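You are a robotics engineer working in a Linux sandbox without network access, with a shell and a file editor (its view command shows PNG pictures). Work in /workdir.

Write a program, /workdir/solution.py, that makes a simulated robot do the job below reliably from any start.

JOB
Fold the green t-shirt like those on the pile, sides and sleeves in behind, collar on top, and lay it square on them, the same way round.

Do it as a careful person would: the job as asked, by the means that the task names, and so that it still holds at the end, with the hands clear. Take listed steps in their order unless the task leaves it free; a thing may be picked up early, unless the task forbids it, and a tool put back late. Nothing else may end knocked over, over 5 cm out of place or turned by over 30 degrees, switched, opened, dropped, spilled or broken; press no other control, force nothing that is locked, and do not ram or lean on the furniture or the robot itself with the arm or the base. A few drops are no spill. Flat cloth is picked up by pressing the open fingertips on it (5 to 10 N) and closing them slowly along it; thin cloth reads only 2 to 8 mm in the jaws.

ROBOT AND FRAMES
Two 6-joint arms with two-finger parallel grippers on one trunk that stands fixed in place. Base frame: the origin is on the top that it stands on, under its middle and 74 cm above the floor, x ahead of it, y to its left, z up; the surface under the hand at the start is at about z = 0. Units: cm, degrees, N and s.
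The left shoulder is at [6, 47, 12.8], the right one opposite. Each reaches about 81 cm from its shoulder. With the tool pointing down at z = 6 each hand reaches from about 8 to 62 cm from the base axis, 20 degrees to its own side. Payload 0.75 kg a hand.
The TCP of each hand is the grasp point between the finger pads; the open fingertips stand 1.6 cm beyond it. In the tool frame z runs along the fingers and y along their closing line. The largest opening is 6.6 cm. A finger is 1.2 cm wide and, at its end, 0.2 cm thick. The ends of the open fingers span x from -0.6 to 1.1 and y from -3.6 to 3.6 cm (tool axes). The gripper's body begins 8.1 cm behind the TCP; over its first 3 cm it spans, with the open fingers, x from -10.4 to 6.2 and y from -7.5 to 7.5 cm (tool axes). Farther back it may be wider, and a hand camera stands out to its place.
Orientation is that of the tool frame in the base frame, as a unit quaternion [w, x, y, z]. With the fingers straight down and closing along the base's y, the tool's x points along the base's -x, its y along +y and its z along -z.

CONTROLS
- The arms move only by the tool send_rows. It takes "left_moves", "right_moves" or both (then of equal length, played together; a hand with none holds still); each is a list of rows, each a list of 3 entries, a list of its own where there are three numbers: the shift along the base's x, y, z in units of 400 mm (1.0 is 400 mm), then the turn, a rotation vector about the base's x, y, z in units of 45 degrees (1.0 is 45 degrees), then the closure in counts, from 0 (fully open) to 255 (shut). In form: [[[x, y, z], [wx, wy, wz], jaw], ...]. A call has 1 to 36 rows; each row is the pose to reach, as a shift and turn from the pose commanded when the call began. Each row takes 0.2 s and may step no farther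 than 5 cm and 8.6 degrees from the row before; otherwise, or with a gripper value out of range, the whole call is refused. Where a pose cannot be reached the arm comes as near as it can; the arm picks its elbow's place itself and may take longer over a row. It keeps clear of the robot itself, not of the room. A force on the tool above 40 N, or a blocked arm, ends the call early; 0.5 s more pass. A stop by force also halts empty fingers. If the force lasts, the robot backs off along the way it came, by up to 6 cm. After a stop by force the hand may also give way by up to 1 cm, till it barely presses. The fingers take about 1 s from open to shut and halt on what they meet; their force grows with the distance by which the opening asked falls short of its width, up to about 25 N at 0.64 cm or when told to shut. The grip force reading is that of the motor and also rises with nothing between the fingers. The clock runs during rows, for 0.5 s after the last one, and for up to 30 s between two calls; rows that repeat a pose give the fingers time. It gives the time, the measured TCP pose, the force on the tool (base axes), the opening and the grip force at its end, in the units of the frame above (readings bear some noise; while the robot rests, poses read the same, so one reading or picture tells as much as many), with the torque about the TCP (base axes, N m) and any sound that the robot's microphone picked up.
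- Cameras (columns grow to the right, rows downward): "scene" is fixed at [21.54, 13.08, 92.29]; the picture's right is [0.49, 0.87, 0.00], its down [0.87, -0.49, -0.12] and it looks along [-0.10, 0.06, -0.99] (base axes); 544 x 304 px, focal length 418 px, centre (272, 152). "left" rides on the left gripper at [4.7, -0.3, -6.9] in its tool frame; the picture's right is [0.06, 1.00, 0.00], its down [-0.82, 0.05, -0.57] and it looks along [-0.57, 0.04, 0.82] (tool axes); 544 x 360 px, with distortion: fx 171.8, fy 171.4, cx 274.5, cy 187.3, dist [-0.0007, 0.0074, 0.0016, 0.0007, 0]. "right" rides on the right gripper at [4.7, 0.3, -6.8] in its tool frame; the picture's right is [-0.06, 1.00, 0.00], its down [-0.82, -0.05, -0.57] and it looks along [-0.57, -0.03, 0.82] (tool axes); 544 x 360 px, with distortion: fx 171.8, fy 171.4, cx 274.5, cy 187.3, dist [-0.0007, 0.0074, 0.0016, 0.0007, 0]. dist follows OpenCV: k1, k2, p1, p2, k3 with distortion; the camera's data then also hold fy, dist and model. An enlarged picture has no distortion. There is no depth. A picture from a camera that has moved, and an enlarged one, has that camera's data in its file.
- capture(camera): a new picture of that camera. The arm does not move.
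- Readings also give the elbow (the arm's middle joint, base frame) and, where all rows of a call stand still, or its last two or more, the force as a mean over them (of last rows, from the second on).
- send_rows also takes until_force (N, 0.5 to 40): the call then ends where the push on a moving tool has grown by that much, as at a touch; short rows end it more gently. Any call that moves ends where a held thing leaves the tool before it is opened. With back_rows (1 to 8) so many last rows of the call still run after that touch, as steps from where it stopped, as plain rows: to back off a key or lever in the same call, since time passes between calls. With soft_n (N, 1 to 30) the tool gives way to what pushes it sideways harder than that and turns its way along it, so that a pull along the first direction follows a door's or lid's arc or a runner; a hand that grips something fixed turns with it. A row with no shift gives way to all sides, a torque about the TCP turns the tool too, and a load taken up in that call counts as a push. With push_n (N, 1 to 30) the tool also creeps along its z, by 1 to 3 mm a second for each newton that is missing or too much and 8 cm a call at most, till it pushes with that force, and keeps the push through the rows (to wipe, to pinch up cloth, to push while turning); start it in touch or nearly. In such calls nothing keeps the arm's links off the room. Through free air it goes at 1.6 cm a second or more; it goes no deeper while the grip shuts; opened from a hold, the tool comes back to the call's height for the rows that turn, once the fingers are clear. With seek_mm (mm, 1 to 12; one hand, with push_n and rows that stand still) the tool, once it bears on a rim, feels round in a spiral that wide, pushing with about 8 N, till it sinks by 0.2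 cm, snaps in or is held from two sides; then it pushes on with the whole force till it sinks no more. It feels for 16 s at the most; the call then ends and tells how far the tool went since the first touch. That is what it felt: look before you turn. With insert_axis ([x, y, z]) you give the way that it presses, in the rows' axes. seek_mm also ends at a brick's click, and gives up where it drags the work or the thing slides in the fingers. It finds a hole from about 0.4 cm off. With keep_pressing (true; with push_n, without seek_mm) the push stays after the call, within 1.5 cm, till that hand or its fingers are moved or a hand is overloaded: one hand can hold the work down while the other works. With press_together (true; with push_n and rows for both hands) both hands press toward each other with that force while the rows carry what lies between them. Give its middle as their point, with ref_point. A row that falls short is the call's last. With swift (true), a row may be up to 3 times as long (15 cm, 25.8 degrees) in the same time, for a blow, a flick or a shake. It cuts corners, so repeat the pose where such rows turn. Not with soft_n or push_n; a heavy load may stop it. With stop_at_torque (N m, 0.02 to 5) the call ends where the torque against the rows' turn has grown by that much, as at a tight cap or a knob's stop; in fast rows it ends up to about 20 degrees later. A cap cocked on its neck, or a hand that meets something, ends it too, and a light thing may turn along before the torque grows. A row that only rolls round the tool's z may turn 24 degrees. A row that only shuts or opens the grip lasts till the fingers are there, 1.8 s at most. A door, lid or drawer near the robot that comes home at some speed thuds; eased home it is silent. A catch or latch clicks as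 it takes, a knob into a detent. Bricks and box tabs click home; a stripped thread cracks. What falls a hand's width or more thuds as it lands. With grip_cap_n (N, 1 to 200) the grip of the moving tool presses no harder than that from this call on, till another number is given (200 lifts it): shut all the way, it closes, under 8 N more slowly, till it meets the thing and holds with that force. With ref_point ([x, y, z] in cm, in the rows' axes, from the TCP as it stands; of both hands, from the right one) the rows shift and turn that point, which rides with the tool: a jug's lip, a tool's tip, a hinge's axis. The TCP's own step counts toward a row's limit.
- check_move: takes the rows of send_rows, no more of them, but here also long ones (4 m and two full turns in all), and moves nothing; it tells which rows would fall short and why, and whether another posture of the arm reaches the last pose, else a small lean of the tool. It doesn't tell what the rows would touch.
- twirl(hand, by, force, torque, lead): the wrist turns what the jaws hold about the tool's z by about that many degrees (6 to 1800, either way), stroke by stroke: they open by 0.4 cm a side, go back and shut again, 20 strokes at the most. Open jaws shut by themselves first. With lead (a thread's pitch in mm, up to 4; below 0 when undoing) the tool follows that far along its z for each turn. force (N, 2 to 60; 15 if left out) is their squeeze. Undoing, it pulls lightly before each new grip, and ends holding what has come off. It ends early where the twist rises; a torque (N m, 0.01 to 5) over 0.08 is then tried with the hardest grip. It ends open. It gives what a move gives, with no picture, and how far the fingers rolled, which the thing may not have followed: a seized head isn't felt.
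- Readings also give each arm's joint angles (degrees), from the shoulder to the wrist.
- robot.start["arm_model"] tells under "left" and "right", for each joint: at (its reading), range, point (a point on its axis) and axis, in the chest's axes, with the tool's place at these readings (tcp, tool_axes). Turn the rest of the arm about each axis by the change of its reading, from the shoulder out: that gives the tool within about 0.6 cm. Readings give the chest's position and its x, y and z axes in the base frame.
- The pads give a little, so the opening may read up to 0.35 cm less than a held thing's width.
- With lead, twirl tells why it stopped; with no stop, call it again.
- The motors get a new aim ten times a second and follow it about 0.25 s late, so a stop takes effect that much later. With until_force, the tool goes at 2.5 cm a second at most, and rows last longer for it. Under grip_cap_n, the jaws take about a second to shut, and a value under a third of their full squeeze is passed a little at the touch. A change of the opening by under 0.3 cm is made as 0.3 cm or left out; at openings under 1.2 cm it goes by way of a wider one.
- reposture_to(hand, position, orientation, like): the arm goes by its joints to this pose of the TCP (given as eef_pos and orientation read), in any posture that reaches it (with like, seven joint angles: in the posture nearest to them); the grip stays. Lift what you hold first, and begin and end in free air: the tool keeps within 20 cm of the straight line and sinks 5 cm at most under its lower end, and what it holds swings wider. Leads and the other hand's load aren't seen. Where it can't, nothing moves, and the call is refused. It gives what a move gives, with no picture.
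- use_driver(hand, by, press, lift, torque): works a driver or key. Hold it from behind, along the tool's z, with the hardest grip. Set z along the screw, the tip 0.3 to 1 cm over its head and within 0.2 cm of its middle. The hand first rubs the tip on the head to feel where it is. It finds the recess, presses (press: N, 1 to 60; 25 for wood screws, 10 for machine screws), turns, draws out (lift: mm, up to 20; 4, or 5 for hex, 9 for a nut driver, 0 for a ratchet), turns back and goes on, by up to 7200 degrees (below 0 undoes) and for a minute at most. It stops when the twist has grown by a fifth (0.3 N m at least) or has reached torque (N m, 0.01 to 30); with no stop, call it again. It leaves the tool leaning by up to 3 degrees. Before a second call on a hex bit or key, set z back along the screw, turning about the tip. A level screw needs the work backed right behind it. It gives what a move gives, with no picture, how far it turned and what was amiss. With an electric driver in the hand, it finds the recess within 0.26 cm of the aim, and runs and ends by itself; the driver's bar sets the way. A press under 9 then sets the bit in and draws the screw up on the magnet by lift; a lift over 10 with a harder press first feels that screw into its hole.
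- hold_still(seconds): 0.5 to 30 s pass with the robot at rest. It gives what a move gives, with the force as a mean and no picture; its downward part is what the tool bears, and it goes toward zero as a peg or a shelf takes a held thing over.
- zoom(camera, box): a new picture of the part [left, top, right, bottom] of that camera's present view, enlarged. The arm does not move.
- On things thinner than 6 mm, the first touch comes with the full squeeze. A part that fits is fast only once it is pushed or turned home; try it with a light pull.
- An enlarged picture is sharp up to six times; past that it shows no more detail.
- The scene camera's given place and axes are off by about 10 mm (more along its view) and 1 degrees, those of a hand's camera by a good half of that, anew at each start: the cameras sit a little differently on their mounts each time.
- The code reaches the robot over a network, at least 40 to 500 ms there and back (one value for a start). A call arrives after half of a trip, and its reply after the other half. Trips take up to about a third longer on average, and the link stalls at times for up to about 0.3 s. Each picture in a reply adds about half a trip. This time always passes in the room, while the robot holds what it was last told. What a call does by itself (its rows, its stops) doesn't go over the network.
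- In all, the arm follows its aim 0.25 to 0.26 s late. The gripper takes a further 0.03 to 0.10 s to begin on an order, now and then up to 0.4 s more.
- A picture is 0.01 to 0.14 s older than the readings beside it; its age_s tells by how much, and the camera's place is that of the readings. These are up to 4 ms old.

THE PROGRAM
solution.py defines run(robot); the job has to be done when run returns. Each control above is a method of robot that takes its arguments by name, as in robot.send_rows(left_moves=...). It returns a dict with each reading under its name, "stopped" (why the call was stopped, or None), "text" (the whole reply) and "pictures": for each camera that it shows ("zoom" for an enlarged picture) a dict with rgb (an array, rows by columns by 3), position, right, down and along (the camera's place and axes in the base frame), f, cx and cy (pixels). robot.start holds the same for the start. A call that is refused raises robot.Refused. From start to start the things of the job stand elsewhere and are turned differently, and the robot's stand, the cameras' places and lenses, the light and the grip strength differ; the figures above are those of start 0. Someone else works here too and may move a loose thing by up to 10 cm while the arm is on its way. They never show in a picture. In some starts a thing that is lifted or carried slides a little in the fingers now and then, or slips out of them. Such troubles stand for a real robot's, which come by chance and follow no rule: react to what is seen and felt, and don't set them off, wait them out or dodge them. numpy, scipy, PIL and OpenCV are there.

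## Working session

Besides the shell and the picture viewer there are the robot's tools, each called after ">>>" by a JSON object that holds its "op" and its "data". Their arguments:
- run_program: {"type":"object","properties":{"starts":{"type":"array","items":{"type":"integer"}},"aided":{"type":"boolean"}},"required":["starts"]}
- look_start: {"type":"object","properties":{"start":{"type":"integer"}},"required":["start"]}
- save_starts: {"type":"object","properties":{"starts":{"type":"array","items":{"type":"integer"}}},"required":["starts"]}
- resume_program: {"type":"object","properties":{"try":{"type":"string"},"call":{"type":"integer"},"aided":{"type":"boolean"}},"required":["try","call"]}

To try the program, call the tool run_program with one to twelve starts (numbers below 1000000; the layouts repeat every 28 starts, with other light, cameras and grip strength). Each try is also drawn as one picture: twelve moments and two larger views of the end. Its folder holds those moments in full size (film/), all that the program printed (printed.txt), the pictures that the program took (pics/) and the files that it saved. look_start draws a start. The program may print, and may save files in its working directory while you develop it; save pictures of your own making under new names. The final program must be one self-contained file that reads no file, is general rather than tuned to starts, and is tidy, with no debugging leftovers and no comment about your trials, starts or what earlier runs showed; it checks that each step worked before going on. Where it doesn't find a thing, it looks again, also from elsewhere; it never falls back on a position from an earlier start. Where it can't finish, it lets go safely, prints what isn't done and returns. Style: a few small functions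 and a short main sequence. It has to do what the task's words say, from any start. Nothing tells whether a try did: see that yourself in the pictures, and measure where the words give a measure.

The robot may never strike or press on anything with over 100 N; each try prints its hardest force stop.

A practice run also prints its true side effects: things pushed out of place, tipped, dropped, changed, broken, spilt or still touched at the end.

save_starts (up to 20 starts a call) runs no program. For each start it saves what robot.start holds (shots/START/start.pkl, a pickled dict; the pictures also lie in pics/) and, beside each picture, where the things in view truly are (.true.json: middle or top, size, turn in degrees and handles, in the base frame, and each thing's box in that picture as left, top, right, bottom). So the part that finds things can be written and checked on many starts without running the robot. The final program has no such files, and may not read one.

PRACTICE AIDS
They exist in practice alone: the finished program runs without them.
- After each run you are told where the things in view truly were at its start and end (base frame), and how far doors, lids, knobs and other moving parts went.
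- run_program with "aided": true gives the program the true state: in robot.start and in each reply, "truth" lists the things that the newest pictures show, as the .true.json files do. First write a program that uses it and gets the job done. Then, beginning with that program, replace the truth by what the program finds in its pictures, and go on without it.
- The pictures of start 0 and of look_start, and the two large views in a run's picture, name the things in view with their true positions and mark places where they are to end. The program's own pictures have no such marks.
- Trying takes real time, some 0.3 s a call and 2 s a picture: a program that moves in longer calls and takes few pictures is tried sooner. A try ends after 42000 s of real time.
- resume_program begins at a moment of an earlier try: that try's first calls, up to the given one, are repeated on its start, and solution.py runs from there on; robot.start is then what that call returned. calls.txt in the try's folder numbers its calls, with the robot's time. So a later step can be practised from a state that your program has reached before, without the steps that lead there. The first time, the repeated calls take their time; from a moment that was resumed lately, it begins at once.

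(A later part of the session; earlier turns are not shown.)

```bash
cd /workdir; ls; wc -l src/*; cat build.sh; cat src/a_head.py
```

```text
__pycache__
build.sh
dev
pics
runs
shots
solution.py
src
src_012
src_015
src_016
src_017
start0
tools
view
  153 src/a_head.py
  171 src/b_vision.py
  128 src/c_find.py
  220 src/d_motion.py
  223 src/e_steps.py
   47 src/y_variants.py
   55 src/z_dbg.py
  997 total
#!/bin/bash
# ./build.sh dev | final
cd /workdir
if [ "$1" = final ]; then cat src/[a-e]_*.py | grep -v '#DBG' > ${2:-solution.py}; else cat src/[a-z]_*.py > ${2:-solution.py}; fi
python3 -m py_compile ${2:-solution.py} && wc -l ${2:-solution.py}
"""Fold the heaped green t-shirt like those on the pile and lay it square on them.

The shirt is hung by a sleeve, spread front up between that sleeve and the opposite hem,
hung by one side and laid in an S so that both sides end up behind, and then taken by its
middle and drawn onto the pile, which rolls the hem half under.
"""
import re
from collections import namedtuple

import cv2
import numpy as np
from scipy.ndimage import map_coordinates
from scipy.optimize import least_squares
from scipy.spatial.transform import Rotation

HANDS = ('left', 'right')
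SHOULDER = {'left': np.array([6, 47, 12.8]), 'right': np.array([6, -47, 12.8])}
UPPER_ARM, FOREARM, HAND_LENGTH, TCP_TO_TIPS = 30.59, 30.0, 21.57, 1.6
ARM_SAG, SHOULDER_LAG = 4.7e-4, 0.017        # droop in cm for the reach squared, and for the reach
DOWN = Rotation.from_matrix(np.diag([-1., 1, -1]))
FINGERTIP = np.array([0.72, 0.12, 0])       # corner of a shut fingertip that its camera sees
FULL_OPENING = 6.6
HAND_BALLS = np.array([[0, -2, -6.5, 2.2], [0, 2, -6.5, 2.2], [0, -5, -11, 2.8], [0, 5, -11, 2.8], [0, 0, -11, 3],
                       [-8, 0, -11.6, 3], [-4, 0, -12, 2.2], [4.7, 0, -8.8, 2], [0, 0, -16, 3.4]])
ARM_RADII = np.array([3.8, 3.2, 3.2, 3.2, 3.2, 3.5, 4.5])     # from the wrist to the elbow
WALL_X, WALL_Y, POST_RADIUS, MARGIN = 56.5, -62.5, 1.5, 2.2
BASE_RADIUS, BASE_TOP, SHOULDER_RADIUS, SHOULDER_TOP = 9.5, 6.8, 4.8, 11

CELL = 0.25                                 # top views of the table, in cm
ORIGIN = np.array([-18., -56.])
GRID = ORIGIN + CELL * np.dstack(np.mgrid[:320, :500])
PILE_TOP = 4.1

NARROW, WIDE = 4.4, 5.5                     # openings that gather one ply of the shirt, and two
HEM_FLAP, SHOULDER_FLAP = 9, 5.8            # where the side fold leaves the hem's corner and the neck
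DIAGONAL, SIDE = 46.6, 43.2                 # spans of the hands, from the hem to the sleeve and to the shoulder
WIDTH = {'left': 23, 'right': 19}           # cloth between the side folds, at the shoulders and the hem
SLEEVE_SPREAD = (14, 32)                    # where the sleeve is let go
STRIP_BEARING, STRIP_X, STRIP_Y = 6, 10.5, 4
SHIRT_LENGTH, PRINT_AT, FOLD_AT = 46.7, 16.85, 24.5     # from the collar to the hem, the print and the cross fold
INSET = 2.3                                 # the strip is held this far from its edges
FOLD_BACK = 11                              # the fingertips end this far behind the pile's middle
FRICTION = 0.6
FOOT, LOW, RIDE, PEEL_X = 0.5, 14, 14.5, 46
PARK = {'left': np.array([30, 52, 22, -50, 0, 0.]), 'right': np.array([40, -47, 18, 0, 0, 0.])}

Oblong = namedtuple('Oblong', 'middle up length width sticks_out')


class Failed(Exception):
    """A step did not work."""


class Hidden(Failed):
    """A picture does not show what is wanted."""


# ---------------------------------------------------------------- geometry

def unit(v):
    return np.asarray(v, float) / np.linalg.norm(v)


def heading(angle):
    return np.array([np.cos(np.radians(angle)), np.sin(np.radians(angle))])


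def bearing(v):
    return np.degrees(np.arctan2(v[1], v[0]))


def wrap(angle, period=360):
    return (angle + period / 2) % period - period / 2


def left_of(v):
    return np.array([-v[1], v[0]])


def pose(xy, z, yaw, lean=0, towards=0):
    """The fingertips' x, y, z, the turn about the vertical, and the lean of the fingers towards x and y."""
    return np.r_[xy[:2], z, yaw, lean * heading(towards)]


def rotation(p):
    p = np.asarray(p, float)
    lean = np.stack([p[..., 5], -p[..., 4], 0 * p[..., 3]], -1)
    return (Rotation.from_rotvec(lean, degrees=True)
            * Rotation.from_rotvec(p[..., 3:4] * [0, 0, 1], degrees=True) * DOWN)


def read_pose(reply, hand, near_yaw=0):
    turn = Rotation.from_quat(np.roll(reply[hand + '_orientation'], -1))
    fingers = turn.apply([0, 0, 1])
    tips = reply[hand + '_eef_pos'] + TCP_TO_TIPS * fingers
    p = pose(tips, tips[2], 0, np.degrees(np.arccos(np.clip(-fingers[2], -1, 1))), bearing(fingers))
    p[3] = near_yaw + wrap(bearing((rotation(p).inv() * turn).apply([1, 0, 0])) * -1 - near_yaw)
    return p


def shifted(p, xy=(0, 0), z=0):
    return p + np.r_[xy, z, 0, 0, 0]


def posture(hand, p):
    """The tool's axes, the wrist's place and distance from the shoulder, and the angle at which the upper arm rises."""
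    turn = rotation(p).as_matrix()
    wrist = p[:3] - SHOULDER[hand] - HAND_LENGTH * turn[:, 2]
    span = np.linalg.norm(wrist)
    corner = (UPPER_ARM ** 2 + span ** 2 - FOREARM ** 2) / (2 * UPPER_ARM * span)
    return turn, wrist, span, np.arcsin(wrist[2] / span) + np.arccos(min(corner, 1))


def arm_shape(hand, p):
    """Balls (x, y, z, radius) that cover a hand and its forearm, and how far the joints are past their limits."""
    turn, wrist, span, rise = posture(hand, p)
    elbow = UPPER_ARM * np.r_[np.cos(rise) * unit(wrist[:2]), np.sin(rise)]
    bend = np.degrees(np.arccos(np.clip(unit(wrist - elbow) @ turn[:, 2], -1, 1)))
    centres = np.vstack([p[:3] + HAND_BALLS[:, :3] @ turn.T, SHOULDER[hand] + np.linspace(wrist, elbow, len(ARM_RADII))])
    return (np.column_stack([centres, np.r_[HAND_BALLS[:, 3], ARM_RADII]]),
            [span - 59, 13 - np.hypot(*wrist[:2]), (bend - 121) / 4, (13 - np.degrees(rise)) / 4])


def strain(poses):
    """By how many cm these poses are out of reach or too near the table, walls, robot or each other."""
    faults, arms = [], []
    for hand, p in poses.items():
        balls, limits = arm_shape(hand, p)
        x, y, z, radius = balls.T
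        out = np.linalg.norm(balls[:, :2] - SHOULDER[hand][:2], axis=1)
        gaps = np.array([np.hypot(x, y) - POST_RADIUS, np.hypot(out, np.maximum(z - SHOULDER_TOP, 0)) - SHOULDER_RADIUS,
                         np.hypot(np.maximum(out - BASE_RADIUS, 0), np.maximum(z - BASE_TOP, 0))])
        faults += [limits, x + radius - WALL_X, WALL_Y + radius - y, np.clip(1.4 * p[2], p[2], 7.5) + radius - z,
                   MARGIN + radius - gaps.min(0)]
        arms.append(balls)
    if len(arms) == 2:
        one, other = arms[0][:, None], arms[1]
        faults.append((one[..., 3] + other[:, 3] + MARGIN - np.linalg.norm((one - other)[..., :3], axis=2)).ravel())
    return np.maximum(np.concatenate(faults), 0)


def cleared(wanted, others=(), change=None):
    """The wanted poses, turned and leant just enough to be free of strain, and that change of their angles."""
    def changed(angles):
        return {h: wanted[h] + np.r_[0, 0, 0, a] for h, a in zip(wanted, angles.reshape(-1, 3))}

    def cost(angles):
        return np.r_[angles / give, 4 * strain(dict(others, **changed(angles)))]

    give = np.tile([18, 30, 30], len(wanted))
    start = 0 * give if change is None else change      # a full turn is added, as the solver's steps are relative
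    change = least_squares(lambda angles: cost(angles - 360), start + 360, method='lm', x_scale=give, xtol=2e-4, ftol=1e-4).x - 360
    return changed(change), change
```

```bash
cd /workdir; cat src/b_vision.py src/c_find.py
```

```text
# ---------------------------------------------------------------- pictures

def colour_masks(rgb):
    """The shirt, the pile, the print's red roof and the dark robot, with the table taken as white."""
    colours = cv2.GaussianBlur(rgb, (3, 3), 0).astype(np.float32) + 6
    palest = colours.min(2)
    white = np.median(colours[palest >= np.percentile(palest[::4, ::4], 92)], 0)
    r, g, b = cv2.split(colours / white)
    shirt, pile = (g > 1.17 * r) & (g > 1.05 * b), (r > 1.5 * b) & (r > g)
    light = np.maximum(r, g)
    return dict(shirt=shirt, pile=pile, roof=(r > 1.7 * g) & (r > 1.7 * b), light=light,
                dark=(light < 0.4) & ~shirt & ~pile)


def project(picture, points):
    d = points - picture['position']
    depth = np.maximum(d @ picture['along'], 1e-3)
    return (picture['cx'] + picture['f'] * (d @ picture['right']) / depth,
            picture['cy'] + picture.get('fy', picture['f']) * (d @ picture['down']) / depth)


def rays(picture, u, v):
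    return (np.outer((u - picture['cx']) / picture['f'], picture['right']) + picture['along']
            + np.outer((v - picture['cy']) / picture.get('fy', picture['f']), picture['down']))


def fingertips(opening):
    return np.array([FINGERTIP * [1, s, 1] + [0, s * opening / 2, 0] for s in (-1, 1)])


def mount_error(picture, at, opening):
    """How far a hand's camera sits from its given place (tool axes), by where the fingertips show."""
    turn, tips = rotation(at), fingertips(opening)
    u, v = project(picture, at[:3] + turn.apply(tips))
    top, found = int(v.mean()) - 30, []
    grey, cloth = picture['light'], picture['shirt']
    for side, left in ((1, int(u.mean()) - 110), (-1, int(u.mean()) + 5)):
        box = np.s_[top:top + 85, left:left + 105]
        low, high = np.percentile(grey[box], [5, 85])
        dark = (grey[box] < low + 0.4 * (high - low)) & ~cloth[box]
        count, labels = cv2.connectedComponents(
            cv2.morphologyEx(dark.astype(np.uint8), cv2.MORPH_OPEN, np.ones((3, 3))))
        if count < 2:
            return None
        rows, columns = np.nonzero(labels == np.bincount(labels[-12:].ravel(), minlength=count)[1:].argmax() + 1)
        outermost = side * columns - 1.2 * rows
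        corner = outermost > outermost.max() - 1
        found.append([columns[corner].mean() + left, rows[corner].mean() + top])
    sight = turn.inv().apply(rays(picture, *np.transpose(found)))
    across = np.eye(3) - np.einsum('ni,nj->nij', sight, sight) / (sight ** 2).sum(1)[:, None, None]
    error = (np.linalg.solve(across.sum(0), np.einsum('nij,nj->i', across, tips))
             - turn.inv().apply(picture['position'] - at[:3]))
    return error if np.linalg.norm(error) < 2.4 else None


def hidden_by_robot(picture):
    """Pixels that show the dark robot, or lie where the camera's own fingers are."""
    width = 21 if 'tips' in picture else 5
    hidden = cv2.morphologyEx(picture['dark'].astype(np.uint8), cv2.MORPH_OPEN, np.ones((width, width)))
    if 'tips' in picture:
        u, v = project(picture, picture['tips'])
        rows, columns = np.indices(hidden.shape)
        below, aside = rows - v.mean(), abs(columns - u.mean()) - abs(u[1] - u[0]) / 2
        hidden |= (below > 0.1 * aside - 5) & (aside > 0.25 * below - 4)
    return cv2.dilate(hidden, np.ones((5, 5))) > 0


def sample(layer, points):
    return map_coordinates(layer.astype(float), ((points - ORIGIN) / CELL).T, order=1, mode='nearest')


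def clearance(mask):
    """The distance of each cell from the nearest one outside the mask."""
    return cv2.distanceTransform(mask.astype(np.uint8), cv2.DIST_L2, 5) * CELL


def largest_patch(mask, convex=False):
    """The largest patch of a mask, with its holes filled."""
    contours, _ = cv2.findContours(mask.astype(np.uint8), cv2.RETR_EXTERNAL, cv2.CHAIN_APPROX_NONE)
    largest = [cv2.convexHull(c) if convex else c for c in sorted(contours, key=cv2.contourArea)[-1:]]
    return cv2.drawContours(np.zeros(mask.shape, np.uint8), largest, -1, 1, -1) > 0


class View:
    """A top view of the shirt or the pile, with the parts that the camera could not see."""

    def __init__(self, picture, thing='shirt', z=0.5, offsets=None):
        self.picture, self.thing, self.z = picture, thing, z
        self.pixels = project(picture, np.dstack([GRID, np.full(GRID.shape[:2], z)]))
        self.hidden = self.layer(hidden_by_robot(picture), outside=1)
        self.coloured = self.layer(picture[thing])
        self.patch = largest_patch(self.coloured | self.layer(picture['roof']) & (clearance(~self.coloured) < 3),
                                   convex=thing == 'pile')
        holes = (self.patch & ~self.coloured & (clearance(self.patch) > 1)).astype(np.uint8)
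        self.plain = self.patch & ~largest_patch(cv2.morphologyEx(holes, cv2.MORPH_OPEN, np.ones((5, 5))))
        self.offsets = [] if offsets is None else offsets

    def layer(self, mask, outside=0):
        u, v = (np.clip(c, -9, 1e4).astype(np.float32) for c in self.pixels)
        return cv2.remap(mask.astype(np.float32), u, v, cv2.INTER_LINEAR, borderValue=outside) > 0.5

    def outline(self):
        """Evenly spaced points round the cloth, anticlockwise."""
        if self.patch.sum() * CELL ** 2 < 60:
            raise Hidden(f'the {self.thing} is not in view')
        contours, _ = cv2.findContours(self.patch.astype(np.uint8), cv2.RETR_EXTERNAL, cv2.CHAIN_APPROX_NONE)
        points = ORIGIN + CELL * contours[0][:, 0, ::-1]
        points = sum(np.roll(points, k, 0) for k in range(-2, 3)) / 5
        way = np.r_[0, np.cumsum(np.linalg.norm(np.diff(points, axis=0), axis=1))]
        return np.column_stack([np.interp(np.arange(0, way[-1], CELL), way, c) for c in points.T])

    def shows(self, points):
        """Which of these points lie clear of everything hidden."""
        return sample(clearance(~self.hidden), points) > 0.8

    def require(self, points, share=0.9):
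        if self.shows(points).sum() <= share * len(points):
            raise Hidden(f'the {self.thing} is partly hidden')

    def expected_offset(self, hand, xy):
        """What to take from a place in this view to get the hand's reading there."""
        weights = [(1 if h == hand else 0.3) / (np.sum((at - xy) ** 2) + 100) for h, at, _ in self.offsets]
        return np.average([o for _, _, o in self.offsets], 0, weights) if weights else np.zeros(2)


def rough_offset(view, close, centre, expected, search):
    """The shift, up to search cm from the expected one, that lays a close view best on a wider one."""
    reach, half = int(search / CELL), int(14 / CELL)
    wide = np.where(view.hidden, 0, np.where(view.plain, 1, -1))
    near = np.where(close.hidden, 0, np.where(close.coloured, 1, -1)) * np.exp(-((GRID - centre) ** 2).sum(2) / 98)

    def cut(layer, middle, size):
        i, j = np.round((middle - ORIGIN) / CELL).astype(int) + 2 * size
        return np.pad(layer, 2 * size)[i - size:i + size, j - size:j + size].astype(np.float32)

    near = cut(near, centre, half)
    score = cv2.matchTemplate(cut(wide, centre + expected, half + reach), near, cv2.TM_CCORR) / max(abs(near).sum(), 1)
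    shifts = CELL * (np.dstack(np.indices(score.shape)) - reach)
    best = np.unravel_index(np.argmax(score - 0.25 * (shifts ** 2).sum(2) / search ** 2), score.shape)
    return expected + shifts[best]


def register(view, picture, expected, search):
    """The place of a hand's fingertips in a view less their read place, and the share of edges that agree."""
    pivot = picture['tips'].mean(0)
    close = View(picture, view.thing, view.z)
    start = np.r_[rough_offset(view, close, pivot[:2], expected, search), 0, 0, 0, 0]
    cloth = cv2.medianBlur(picture[view.thing].astype(np.uint8), 5)
    v, u = np.nonzero((cv2.morphologyEx(cloth, cv2.MORPH_GRADIENT, np.ones((3, 3))) > 0) & ~hidden_by_robot(picture))
    sight = rays(picture, u[::5], v[::5])
    distance = cv2.GaussianBlur(clearance(~view.plain) - clearance(view.plain) + CELL * (view.plain - 0.5), (0, 0), 1)

    def spots(error):
        turn = Rotation.from_rotvec(error[3:], degrees=True)
        camera, turned = pivot + error[:3] + turn.apply(picture['position'] - pivot), turn.apply(sight)
        return camera[:2] + turned[:, :2] * (view.z - camera[2]) / np.minimum(turned[:, 2:], -1e-3)

    def misfit(error):
        off = sample(distance, spots(error)) / (0.35 + 0.005 * spread ** 2)
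        return np.r_[0.5 * off / np.sqrt(1 + off ** 2), (error - start) / [1, 1, 0.4, 2.5, 2.5, 1.5]]

    spread = np.linalg.norm(spots(start) - start[:2] - pivot[:2], axis=1)
    used = (spread < 20) & (sample(clearance(~view.hidden), spots(start)) > 1) & (sample(distance, spots(start)) > -2.5)
    if used.sum() < 20:
        return start[:2], 0.0
    sight, spread = sight[used], spread[used]
    fit = least_squares(misfit, start, x_scale=[1, 1, 1, 4, 4, 4], max_nfev=20)
    register.last = fit.x, spots(fit.x), start[:2] #DBG
    return fit.x[:2], np.mean(abs(fit.fun[:-6]) < 0.42)


# ---------------------------------------------------------------- places on the cloth

def stretch(outline, index, first, last):
    """The part of an outline from first to last cm beyond one of its points."""
    steps = np.arange(round(first / CELL), round(last / CELL), 1 if last > first else -1)
    return outline[(index + steps) % len(outline)]


def fit_line(points):
    """The middle and direction of a row of points, and how far they stray from straight."""
    middle = points.mean(0)
    direction = np.linalg.svd(points - middle, full_matrices=False)[2][0]
    direction *= np.sign(direction @ (points[-1] - points[0]))
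    return middle, direction, abs((points - middle) @ left_of(direction)).max()


def bends(outline):
    """By how many degrees an outline turns left at each of its points."""
    span = int(2 / CELL)
    before, after = outline - np.roll(outline, span, 0), np.roll(outline, -span, 0) - outline
    return wrap(bearing(after.T) - bearing(before.T))


def find_tip(view, near=None):
    """The point that sticks out farthest on the side of a place, or else of the robot, and the way it points."""
    outline, middle = view.outline(), GRID[view.patch].mean(0)
    view.require(outline, 0.7)
    out, towards = outline - middle, 180 if near is None else bearing(near - middle)
    index = np.argmax(np.linalg.norm(out, axis=1) * (abs(wrap(bearing(out.T) - towards)) < 50))
    view.require(stretch(outline, index, -4, 4))
    return outline[index], unit(out[index])


def find_hem(view, sleeve):
    """The hem's corner, farthest from the held sleeve, and the hem's direction from there."""
    outline = view.outline()
    length = np.linalg.norm(outline - sleeve, axis=1)
    index = np.argmax(length + 0.05 * np.minimum(bends(outline), 80))
    view.require(stretch(outline, index, -10, 10))
    middle, along, crooked = fit_line(stretch(outline, index, -1, -8))
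    side_middle, side, _ = fit_line(stretch(outline, index, 1, 5))
    angle = wrap(bearing(along) - bearing(side))
    find_hem.last = length[index], angle, crooked, bearing(along) #DBG
    doubt = np.clip(50.5 - length[index], 0, 2) / 2       # a corner that lies short may be folded under
    if length[index] < 45 or abs(angle - 92) > 25 - 13 * doubt or crooked > 0.5 - 0.2 * doubt or bearing(along) > 142:
        raise Failed('the hem does not lie flat')
    return middle + along * ((side_middle - middle) @ left_of(side)) / (along @ left_of(side)), along


def find_print(view):
    """The middle of the printed house and the direction of its roof, which points to the collar."""
    depth = clearance(view.patch)
    roof = largest_patch((depth > 1.2) & view.layer(view.picture['roof']))
    near = clearance(~roof) < 6.5
    wall = largest_patch((depth > 0.5) & near & ~view.coloured & ~roof)
    if roof.sum() * CELL ** 2 < 3 or wall.sum() * CELL ** 2 < 10:
        view.require(view.outline(), 0.97)
        raise Failed(f'the print on the {view.thing} does not show')
    return GRID[roof | wall].mean(0), unit(GRID[roof].mean(0) - GRID[wall].mean(0))


def find_shoulder(view):
    """Where the collar meets the shoulder seam on the wearer's left, and the seam's direction."""
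    outline = view.outline()
    house, up = find_print(view)
    guess = house + 15.5 * up - 5.8 * left_of(up)
    score = bends(outline) - np.sum((outline - guess) ** 2, 1)
    index = np.argmax(score)
    view.require(stretch(outline, index, -10, 10))
    middle, along, crooked = fit_line(stretch(outline, index, -1.5, -9.5))
    neck = fit_line(stretch(outline, index, 1, 10))[1]
    find_shoulder.last = score[index], wrap(bearing(along) - bearing(up)), crooked, wrap(bearing(neck) - bearing(up)),np.linalg.norm(outline[index]-guess) #DBG
    if score[index] < 20 or crooked > 0.8 or abs(wrap(bearing(neck) - bearing(up) - 90)) > 30:
        raise Failed('the shoulder does not lie flat')
    return middle + along * ((outline[index] - middle) @ along), along


def fit_sides(points, centre, up):
    """The direction of two long edges on either side of a centre, and how far to its left each of them lies."""
    for _ in range(3):
        along, across = (points - centre) @ up, (points - centre) @ left_of(up)
        edges = [across < -3, across > 3]
        if min(edge.sum() for edge in edges) < 10:
            raise Hidden('the edges of the cloth do not show')
        up = unit(up + np.mean([np.polyfit(along[edge], across[edge], 1)[0] for edge in edges]) * left_of(up))
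    return up, np.array([np.median((points[edge] - centre) @ left_of(up)) for edge in edges])


def find_oblong(view, up):
    """The middle, lengthwise direction, length and width of a folded garment, and how far it sticks out of them."""
    outline, centre = view.outline(), GRID[view.patch].mean(0)
    for _ in range(2):
        along = (outline - centre) @ up
        up, sides = fit_sides(outline[abs(along) < 0.36 * np.ptp(along)], centre, up)
    along, across = (outline - centre) @ up, (outline - centre) @ left_of(up) - sides.mean()
    inner = along[abs(across) < 0.4 * np.ptp(sides)]
    ends = np.array([np.percentile(inner[inner < 0], 30), np.percentile(inner[inner > 0], 85)])
    beyond = np.maximum(abs(along - ends.mean()) - np.ptp(ends) / 2, abs(across) - np.ptp(sides) / 2)
    return Oblong(centre + ends.mean() * up + sides.mean() * left_of(up), up, np.ptp(ends), np.ptp(sides), beyond.max())


def find_strip(view):
    """The shirt with its sides folded in, with the middle of the cross fold as its middle."""
    house, up = find_print(view)
    outline = view.outline()
    for _ in range(2):
        fold = house - (FOLD_AT - PRINT_AT) * up
        edges = outline[abs((outline - fold) @ up - 2) < 14]
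        view.require(edges, 0.75)
        up, sides = fit_sides(edges[view.shows(edges)], fold, up)
    middle = fold + sides.mean() * left_of(up)
    beyond = abs((outline - middle) @ left_of(up)) - np.ptp(sides) / 2
    return Oblong(middle, up, np.ptp(outline @ up), np.ptp(sides), beyond.max())


def find_folded(view):
    view.require(view.outline())
    return find_oblong(view, find_print(view)[1])


def find_pile(view):
    """The pile; a dark edge may be its shadow, so that only matters where its shape is odd."""
    pile = find_oblong(view, find_print(view)[1])
    filled = view.patch.sum() * CELL ** 2 / (pile.length * pile.width)
    if filled < 0.93 or abs(pile.width / pile.length - 0.875) > 0.04:
        view.require(view.outline())
    return pile
```

```bash
cd /workdir; cat src/d_motion.py src/e_steps.py
```

```text
# ---------------------------------------------------------------- moving

def rows_needed(start, goal, step, turn):
    shift = np.linalg.norm((goal - start)[:, :3], axis=1)
    angle = np.maximum(np.degrees((rotation(goal) * rotation(start).inv()).magnitude()), abs(goal - start)[:, 3])
    return max(1, int(np.ceil(max(shift.max() / step, angle.max() / turn))))


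def tcp(p):
    return p[:3] - rotation(p).apply([0, 0, TCP_TO_TIPS])


class Arms:
    """Both arms. A leg of a move is a dict with a pose for each moving hand, and maybe step or rows."""

    def __init__(self, robot):
        self.robot, self.reading = robot, robot.start
        self.aim = {hand: read_pose(robot.start, hand) for hand in HANDS}
        self.closure = dict.fromkeys(HANDS, 0)
        self.droop = dict.fromkeys(HANDS, 0)
        self.mount = dict.fromkeys(HANDS)
        self.holding, self.scene_offsets = set(), []

    def at(self, hand):
        return read_pose(self.reading, hand, self.aim[hand][3])

    def opening(self, hand):
        return self.reading[hand + '_gripper_width']

    def plan(self, legs, pace=1):
        hands = [h for h in HANDS if any(h in leg for leg in legs)]
        track = [np.array([self.aim[h] for h in hands])]
        goal, change = track[0], None
        for leg in legs:
            start, goal = goal, np.array([leg.get(h, p) for h, p in zip(hands, goal)])
            count = max(leg.get('rows', 1), rows_needed(start, goal, leg.get('step', 4.6 * pace), 7.8 * max(pace, 1)))
            for row in np.linspace(start, goal, count + 1)[1:]:
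                row, change = cleared(dict(zip(hands, row)), self.aim, change)
                STRAINS.append((strain({**self.aim, **row}).max(), stage(), row, change)) #DBG
                if strain({**self.aim, **row}).max() > 3:
                    raise Failed('there is no room for the arms')
                row = np.array(list(row.values()))
                track += list(np.linspace(track[-1], row, rows_needed(track[-1], row, 4.7 * pace, 8.4 * max(pace, 1)) + 1)[1:])
        return [dict(zip(hands, row)) for row in track[1:]]

    def moves(self, rows):
        return {h + '_moves': [[((tcp(row[h]) - tcp(self.aim[h])) / 40).tolist(),
                                ((rotation(row[h]) * rotation(self.aim[h]).inv()).as_rotvec(degrees=True) / 45).tolist(),
                                self.closure[h]] for row in rows] for h in rows[0]}

    def can(self, *legs):
        """Whether the arms reach these legs and keep clear of the robot."""
        rows = self.plan(legs, pace=3)
        return 'fall short' not in self.robot.check_move(**self.moves(rows[-36:]))['text']

    def levelled(self, rows):
        """The rows, raised by how much more the soft arms will droop there, by their weight and friction."""
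        before, raised = dict(self.droop), []
        for last, row in zip([self.aim] + rows, rows):
            for hand, p in row.items():
                reach = np.linalg.norm(p[:2] - SHOULDER[hand][:2])
                rising = np.sign(posture(hand, p)[3] - posture(hand, last[hand])[3])
                self.droop[hand] += np.clip(reach * (ARM_SAG * reach + SHOULDER_LAG * rising) - self.droop[hand], -1.1, 1.1)
            raised.append({h: shifted(p, z=self.droop[h] - before[h]) for h, p in row.items()})
        return raised

    def move(self, *legs, trust=0.6, swift=False, level=False):
        """Plays the legs. The soft arms trail; trust is the share of that which later moves make up for."""
        pace = 3 if swift else 0.78 if level else 1
        rows = self.plan(legs, pace)
        for _ in range(8 + len(rows) // 36):
            moves = self.moves(self.levelled(rows[:36]) if level else rows[:36])
            self.robot.last = rows[:36][-1] #DBG
            self.reading = self.robot.send_rows(**moves, swift=swift)
            short = re.search(r'as far as the arm can: row (\d+)', self.reading['text'])
            done = int(short[1]) if short else 36
            self.aim.update(rows[:done][-1])
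            share = 1 if short or self.reading['stopped'] else trust * (done >= len(rows))
            self.aim.update({h: self.aim[h] + share * (self.at(h) - self.aim[h]) for h in rows[0]})
            lost = {h for h in self.holding if self.opening(h) < 0.05}
            self.holding -= lost
            if lost or self.reading['stopped']:
                raise Failed('the cloth slipped from the fingers' if lost else self.reading['stopped'])
            if done >= len(rows):
                return
            rows = self.plan(rows[done:], pace)
        raise Failed('the arms do not get there')

    def set_jaws(self, hands, opening, now=True):
        """Opens or shuts the fingers, at once or during the next move."""
        self.holding -= set(hands)
        self.closure.update(dict.fromkeys(hands, round(255 * (1 - opening / FULL_OPENING))))
        if now:
            self.reading = self.robot.send_rows(**self.moves([{h: self.aim[h] for h in hands}]))

    def press_and_shut(self, hands, force):
        """Presses the fingertips straight down and shuts them."""
        moves = self.moves([{h: self.aim[h] for h in hands}] * 8)
        for rows in moves.values():
            rows[-1][2] = 255
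        self.reading = self.robot.send_rows(**moves, push_n=force, insert_axis=[0, 0, -1])
        self.closure.update(dict.fromkeys(hands, 255))
        self.droop.update(dict.fromkeys(hands, 0))
        self.aim.update({h: self.at(h) for h in hands})

    def picture(self, camera):
        picture = dict(self.robot.capture(camera=camera)['pictures'][camera])
        picture.update(colour_masks(picture['rgb']))
        if camera in HANDS:
            at, opening = self.at(camera), self.opening(camera)
            if self.mount[camera] is None and opening > 4:
                self.mount[camera] = mount_error(picture, at, opening)
            if self.mount[camera] is not None:
                picture['position'] = picture['position'] + rotation(at).apply(self.mount[camera])
            picture['tips'] = at[:3] + rotation(at).apply(fingertips(opening))
        return picture


def park(arms, *hands):
    """Takes open hands up and out of the scene camera's way."""
    arms.set_jaws(hands, FULL_OPENING, now=False)
    up = {h: shifted(arms.aim[h], (max(0, 20 - arms.aim[h][0]) / 2, 0), max(0, 18 - arms.aim[h][2])) for h in hands}
    arms.move(up, {h: PARK[h] for h in hands})


def overlook(hand, spot):
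    """A pose from which the hand's camera sees a spot from high up."""
    x, side = np.clip(spot[0] - 4, 4, 36), np.sign(SHOULDER[hand][1])
    nearest = abs(SHOULDER[hand][1]) - np.sqrt(36 ** 2 - (x - SHOULDER[hand][0]) ** 2)
    return pose((x, side * max(side * spot[1], nearest, 15)), 38.5, 0)


def survey(arms, find, hand, spot, thing='shirt', z=0.5):
    """A view and what is found in it: the scene camera's or, where that is blocked, a hand's."""
    view = View(arms.picture('scene'), thing, z, arms.scene_offsets)
    for aside in (0, -7, 7, -14):
        try:
            return view, find(view)
        except Hidden:
            seen = GRID[view.patch]
            spot = seen.mean(0) if len(seen) * CELL ** 2 > 150 else spot
        arms.set_jaws([hand], FULL_OPENING, now=False)
        arms.move({hand: shifted(arms.aim[hand], z=max(0, 18 - arms.aim[hand][2]))},
                  {hand: overlook(hand, np.add(spot, (aside, 0)))})
        view = View(arms.picture(hand), thing, z)
    return view, find(view)


def level_grips(xy, yaw, lean):
    """Poses with both fingertips on the table at xy, those nearest to the wanted yaw and lean first."""
    options = [(turn, tilt) for turn in range(-60, 61, 10) for tilt in range(-36, 49, 4)]
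    for turn, tilt in sorted(options, key=lambda o: 1.2 * abs(o[0]) + abs(o[1] - lean)):
        p = pose(xy, 0, yaw + turn, tilt, yaw + turn)
        lowest_edge = rotation(p).apply([0.25 + 0.85 * np.clip(tilt / 6, -1, 1), 0, 0])
        yield shifted(p, -lowest_edge[:2], -lowest_edge[2])


def choose_grips(arms, grips):
    """For each hand the best grip that it can come down to, next to the hand before it."""
    chosen = {}
    for hand, grip in grips.items():
        for p in level_grips(*grip):
            heights = [{h: shifted(q, z=z) for h, q in {**chosen, hand: p}.items()} for z in (2, -1)]
            if all(strain(poses).max() < 0.3 for poses in heights) and arms.can(*heights):
                chosen[hand] = p
                break
        else:
            raise Failed(f'the {hand} hand cannot get there')
    return chosen


def line_up(arms, view, places, choose, heights=(7, 3)):
    """Hovers over places in a view and returns the poses that meet them; choose gives poses for places as read."""
    offsets = {h: view.expected_offset(h, xy) for h, xy in places.items()}
    for height, search in zip(heights, (7 if view.offsets else 11, 3)):
        poses = choose({h: xy - offsets[h] for h, xy in places.items()})
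        far = any(np.linalg.norm((arms.aim[h] - p)[:2]) > 12 for h, p in poses.items())
        arms.move(*[{h: shifted(p, z=z) for h, p in poses.items()} for z in [height + 8] * far + [height]])
        for hand in places:
            offset, agreement = register(view, arms.picture(hand), offsets[hand], search)
            poses[hand], offsets[hand] = shifted(poses[hand], offsets[hand] - offset), offset
            say('REG', hand, height, offset.round(1), round(agreement, 2)) #DBG
    view.offsets += [(h, xy, offsets[h]) for h, xy in places.items()]
    return poses


def pinch(arms, view, grips, opening, thickness, force=6, above=1.0):
    """Picks the cloth up at places in a view; grips gives each hand's place, yaw and lean.

    Where a grip is not within the wanted thickness, the hands let go again and get out of the way.
    """
    arms.set_jaws(grips, opening, now=False)
    poses = line_up(arms, view, {h: grip[0] for h, grip in grips.items()},
                    lambda places: choose_grips(arms, {h: (xy, *grips[h][1:]) for h, xy in places.items()}))
    arms.move({'step': 1, **{h: shifted(p, z=above) for h, p in poses.items()}})
    arms.press_and_shut(grips, force)
    say('GRASP', {h: (p.round(1).tolist(), (arms.at(h) - p)[:3].round(1).tolist(), arms.opening(h)) for h, p in poses.items()}) #DBG
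    if all(thickness[0] <= arms.opening(h) <= thickness[1] for h in grips):
        arms.holding |= set(grips)
        return poses
    release(arms, grips, opening)
    park(arms, *grips)
    return None


def release(arms, hands, opening=FULL_OPENING):
    """Opens the fingers and draws them up out of the cloth."""
    arms.set_jaws(hands, opening)
    arms.move({h: shifted(arms.aim[h], -4 * rotation(arms.aim[h]).apply([0, 0, 1])[:2], 8) for h in hands})


def let_go(arms):
    """Sets down what the hands hold on the free part of the table, and parks them."""
    shut = [h for h in HANDS if arms.closure[h] == 255]
    arms.holding.clear()
    if shut:
        arms.move({h: np.r_[np.maximum(arms.aim[h][:2], (16, 0)), 5, arms.aim[h][3], 0, 0] for h in shut})
        release(arms, shut)
    park(arms, *HANDS)

# ---------------------------------------------------------------- the steps

def both(x, z, y, span, lean=0, **options):
    """A leg that holds the cloth between the hands, which lean away from their shoulders."""
    leg = dict(options)
    for hand, side in zip(HANDS, (1, -1)):
        xy = np.array([x, y + side * span / 2])
        leg[hand] = pose(xy, z, -90 * side, lean, bearing(xy - SHOULDER[hand][:2]))
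    return leg


def take_sleeve(arms, near):
    """The left hand takes the sleeve that sticks out of the heap, or that it has let go near a place."""
    for _ in range(4):
        view, (tip, out) = survey(arms, lambda v: find_tip(v, near), 'left', (16, 14), z=1.5)
        if pinch(arms, view, {'left': (tip - 2.5 * out, bearing(-out), 0)}, FULL_OPENING, (0.15, 2)):
            arms.move({'left': shifted(arms.aim['left'], (4, 0), 16)}, {'left': pose((24, 10), 39, -40)})
            return
    raise Failed('the sleeve could not be picked up')


def lay_in_line(arms, attempt):
    """Hangs the shirt from the left hand and draws it out along the table, each attempt in another way."""
    lay(arms, 'BHCDE'[attempt])


def take_hem(arms):
    """The right hand takes the hem near the corner that hangs lowest from the held sleeve."""
    for attempt in range(4):
        lay_in_line(arms, attempt)
        try:
            view, (corner, along) = survey(arms, lambda v: find_hem(v, arms.at('left')[:2]), 'right', (34, 10))
            spot = corner + HEM_FLAP * along - 1.7 * left_of(along)
            if pinch(arms, view, {'right': (spot, bearing(along) - 90, 0)}, NARROW, (0.2, 0.58)):
                return
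        except Failed as trouble:
            say('NOTE', trouble, getattr(find_hem, 'last', '')) #DBG
            print('Laying the shirt out again:', trouble)
            park(arms, 'right')
    raise Failed('the hem could not be picked up')


def spread(arms):
    """Hangs the shirt between sleeve and hem, draws it flat and lets go of the sleeve."""
    arms.move(both(40, 16.5, 26, DIAGONAL - 2), both(51.5, 35, 14, DIAGONAL - 1, 35), {'rows': 2},
              both(42, 25.5, 13, DIAGONAL - 0.5, 10), both(30, 14.5, 10, DIAGONAL),
              {'left': pose(SLEEVE_SPREAD, 2.4, -90), 'right': pose(np.subtract(SLEEVE_SPREAD, (0, DIAGONAL)), 8, 90)})
    release(arms, ['left'])
    arms.move({'left': pose((24, 40), 20, -90)}, {'left': PARK['left']})


def take_shoulder(arms):
    """The left hand takes the shoulder on the side where the right one holds the hem."""
    for _ in range(3):
        view, (neck, along) = survey(arms, find_shoulder, 'left', (34, 15))
        spot = neck + SHOULDER_FLAP * along - 1.5 * left_of(along)
        span = np.linalg.norm(spot - view.expected_offset('left', spot) - arms.at('right')[:2])
        say('NOTE span', span.round(1)) #DBG
        if span < SIDE - 8.5:
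            raise Failed('the shirt is not spread out')
        if pinch(arms, view, {'left': (spot, wrap(bearing(along) + 45) - 135, 0)}, NARROW, (0.2, 0.8)):
            return
    raise Failed('the shoulder could not be picked up')


def fold_sides(arms, pile_cells):
    """Hangs the shirt by one fold line and lays it down in an S beside the pile, so that both sides lie behind."""
    up = heading(STRIP_BEARING)
    across = left_of(up)
    clear = (pile_cells @ across).max() + 3
    corner = np.array([STRIP_X, max(STRIP_Y, (clear - STRIP_X * across[0]) / across[1])])

    def leg(aside, height, share=0, back=0, span=SIDE, lean=0, **options):
        """Both hands so far aside of the fold line and so high, plus a share of the width for each."""
        for hand, end in zip(HANDS, (1, -1)):
            xy = corner + (SIDE / 2 + end * span / 2 - back) * up + (aside + share * WIDTH[hand]) * across
            options[hand] = pose(xy, height + max(share, 0) * WIDTH[hand], STRIP_BEARING - 90 * (1 + end),
                                 lean * (hand == 'right'), STRIP_BEARING + 90)
        return options

    arms.move(leg(6, 23, span=SIDE - 4), leg(1, 43, span=SIDE - 1), leg(-10, 43, back=3), {'rows': 3}, trust=0)
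    snap(arms, 'scene', 'sidehang') #DBG
    arms.move(leg(-9, 35.5, back=3), leg(10, 28.5), leg(-4, 1.9, 1, step=3), leg(0, 0.6, 1, step=3),
              leg(0, 2.5, 0.5, lean=30, step=3), leg(0, 2.9, 0.15, lean=30, step=3),
              leg(0, 1.4, lean=30, step=2), trust=0)
    release(arms, HANDS, NARROW)
    park(arms, *HANDS)


def trail(length, height):
    """How far behind the hands the end of a cloth of this length lies that they drag at this height."""
    lying = np.linspace(0.01, length - height, 200)
    sag = FRICTION * lying
    i = np.argmin(abs(lying + np.sqrt(height ** 2 + 2 * height * sag) - length))
    return lying[i] + sag[i] * np.arccosh(1 + height / sag[i])


def drop_poses(places, pile):
    """Poses with the fingertips just over the pile, the left hand reaching round the robot's post."""
    turn = bearing(pile.up)
    return cleared({'left': pose(places['left'], PILE_TOP + 1, turn - 102, 38, turn - 105),
                    'right': pose(places['right'], PILE_TOP + 1, turn + 80, 22, turn + 180)})[0]


def line(poses, up):
    """Gives legs that lie so far ahead of these poses and so much higher."""
    return lambda ahead, z, step=3: dict(step=step, **{h: shifted(p, ahead * up, z) for h, p in poses.items()})


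def apart(poses, span, across):
    """These poses moved so that the left hand is span cm across from the right one."""
    middle = np.mean([p[:2] for p in poses.values()], 0)
    return {h: np.r_[middle + side * span / 2 * across, poses[h][2:]] for h, side in zip(HANDS, (1, -1))}


def hover_over_pile(arms, view, pile, sides):
    """Finds the poses in which the hands are to end, so far to the left of the pile's middle line."""
    arms.set_jaws(HANDS, WIDE, now=False)
    arms.move({'left': pose((26, -2), 20, -100), 'right': pose((28, -32), 20, 70)})
    drops = line_up(arms, view, {h: pile.middle - 3 * pile.up + s * left_of(pile.up) for h, s in sides.items()},
                    lambda places: drop_poses(places, pile), [7])
    say('DROPS', {h: p.round(1).tolist() for h, p in drops.items()}, sides, strain(drops).max().round(2)) #DBG
    arms.move({h: shifted(p, (8, 0), 12) for h, p in drops.items()})
    return {h: shifted(p, (3 - FOLD_BACK) * pile.up + 0.3 * left_of(pile.up)) for h, p in drops.items()}


def take_strip(arms, sides):
    """Both hands pinch all plies of the strip on its cross fold, so far to the left of its middle line."""
    for force in (6, 8, 9, 10):
        view, strip = survey(arms, find_strip, 'left', (30, 15), z=1)
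        grips = pinch(arms, view, {h: (strip.middle + s * left_of(strip.up), bearing(strip.up) - 90 * np.sign(s), 28)
                                   for h, s in sides.items()}, WIDE, (0.45 if force < 10 else 0.15, 2), force, above=1.5)
        if grips:
            return {h: np.r_[p[:2], arms.at(h)[2] - 0.4, p[3:]] for h, p in grips.items()}, strip
    raise Failed('the strip could not be picked up')


def carry(arms, grips, drops, strip, pile):
    """Lifts the middle of the strip, rolls the hem half under and draws both halves onto the pile.

    Their ends stay on the ground all the way, as the side folds would spring open in the air.
    """
    hang = SHIRT_LENGTH - FOLD_AT - WIDE / 2
    at, over = line(grips, strip.up), line(drops, pile.up)
    out, front = PEEL_X - np.mean([p[0] for p in grips.values()]), FOLD_BACK + pile.length / 2 + 2
    arms.move(at(0.35 * out, 9), at(out, hang - 3), trust=0.8, level=True)
    arms.move(at(out - 2, hang - 2.5), at(out - 6, hang - FOOT, 3.6), at(out - 10, hang - FOOT, 3.6), at(out - 14, LOW),
              trust=0.6, level=True)
    snap(arms, 'scene', 'flipped') #DBG
    arms.move(over(front, LOW - PILE_TOP - 1), trust=0.8, level=True)
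    snap(arms, 'scene', 'front') #DBG
    arms.move(over(front - 8, RIDE - 1), trust=0.8, level=True)
    snap(arms, 'scene', 'edge') #DBG
    arms.move(over(hang - trail(hang, RIDE), RIDE - 1), over(hang + 0.5 - trail(hang, 11), 10), trust=0.8, level=True)
    snap(arms, 'scene', 'ride') #DBG
    arms.move(over(hang + 0.5 - trail(hang, 7), 6), over(0.5, 1.5), over(0, 0.5, 2), trust=0.8, level=True)
    arms.move(over(0, 0.5))


def fold_lengthwise(arms):
    """Makes a strip of the shirt, beside the pile and front up; begins anew where a step fails."""
    view, pile = survey(arms, find_pile, 'right', (16, -22), 'pile', PILE_TOP - 0.6)
    park(arms, 'right')
    sleeve = None
    for _ in range(ROUNDS):
        try:
            take_sleeve(arms, sleeve)
            prelude(arms) #DBG
            take_hem(arms)
            sleeve = SLEEVE_SPREAD
            spread(arms)
            take_shoulder(arms)
            sleeve = None
            fold_sides(arms, GRID[view.patch] - view.expected_offset('right', pile.middle))
            strip = survey(arms, find_strip, 'left', (30, 15), z=1)[1]
            say('STRIP', strip) #DBG
            if abs(strip.width - pile.width) > 4 or strip.sticks_out > 3.5:
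                raise Failed('the sides are not folded in')
            return strip
        except Failed as trouble:
            say('NOTE anew:', trouble); snap(arms, 'scene', 'anew') #DBG
            print('Beginning anew:', trouble)
            if arms.holding == {'left'}:
                sleeve = arms.at('left')[:2]
            let_go(arms)
    raise Failed('the sides of the shirt are not folded in')


def lay_on_pile(arms, strip):
    """Folds the strip across on its way onto the pile."""
    view, pile = survey(arms, find_pile, 'right', (16, -22), 'pile', PILE_TOP - 0.6)
    say('PILE', pile) #DBG
    half = strip.width / 2 - INSET
    end = pile.middle - FOLD_BACK * pile.up - view.expected_offset('right', pile.middle)
    room = next((r for r in np.arange(half, 3, -0.25)
                 if np.linalg.norm(end - r * left_of(pile.up) - SHOULDER['right'][:2]) > BASE_RADIUS + 5), 3)
    sides = {'left': half, 'right': -room}
    drops = hover_over_pile(arms, view, pile, sides)
    park(arms, *HANDS)
    grips, strip = take_strip(arms, sides)
    across = (grips['left'] - grips['right'])[:2]
    span = np.linalg.norm(across) - 0.8
    carry(arms, apart(grips, span, unit(across)), apart(drops, span, left_of(pile.up)), strip, pile)
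    snap(arms, 'scene', 'placed') #DBG
    release(arms, HANDS, 3)
    arms.move({h: shifted(arms.aim[h], (14, 0), 7) for h in HANDS},
              {'left': pose((30, 14), 26, -60), 'right': pose((36, -38), 24, 40)})
    park(arms, *HANDS)


def run(robot):
    arms = Arms(robot)
    try:
        park(arms, *HANDS)
        for hand in HANDS:
            arms.picture(hand)
        lay_on_pile(arms, fold_lengthwise(arms))
        snap(arms, 'scene', 'end') #DBG
    except Failed as trouble:
        say('FAILED', trouble); snap(arms, 'scene', 'failed') #DBG
        print('Not done:', trouble)
        let_go(arms)
```

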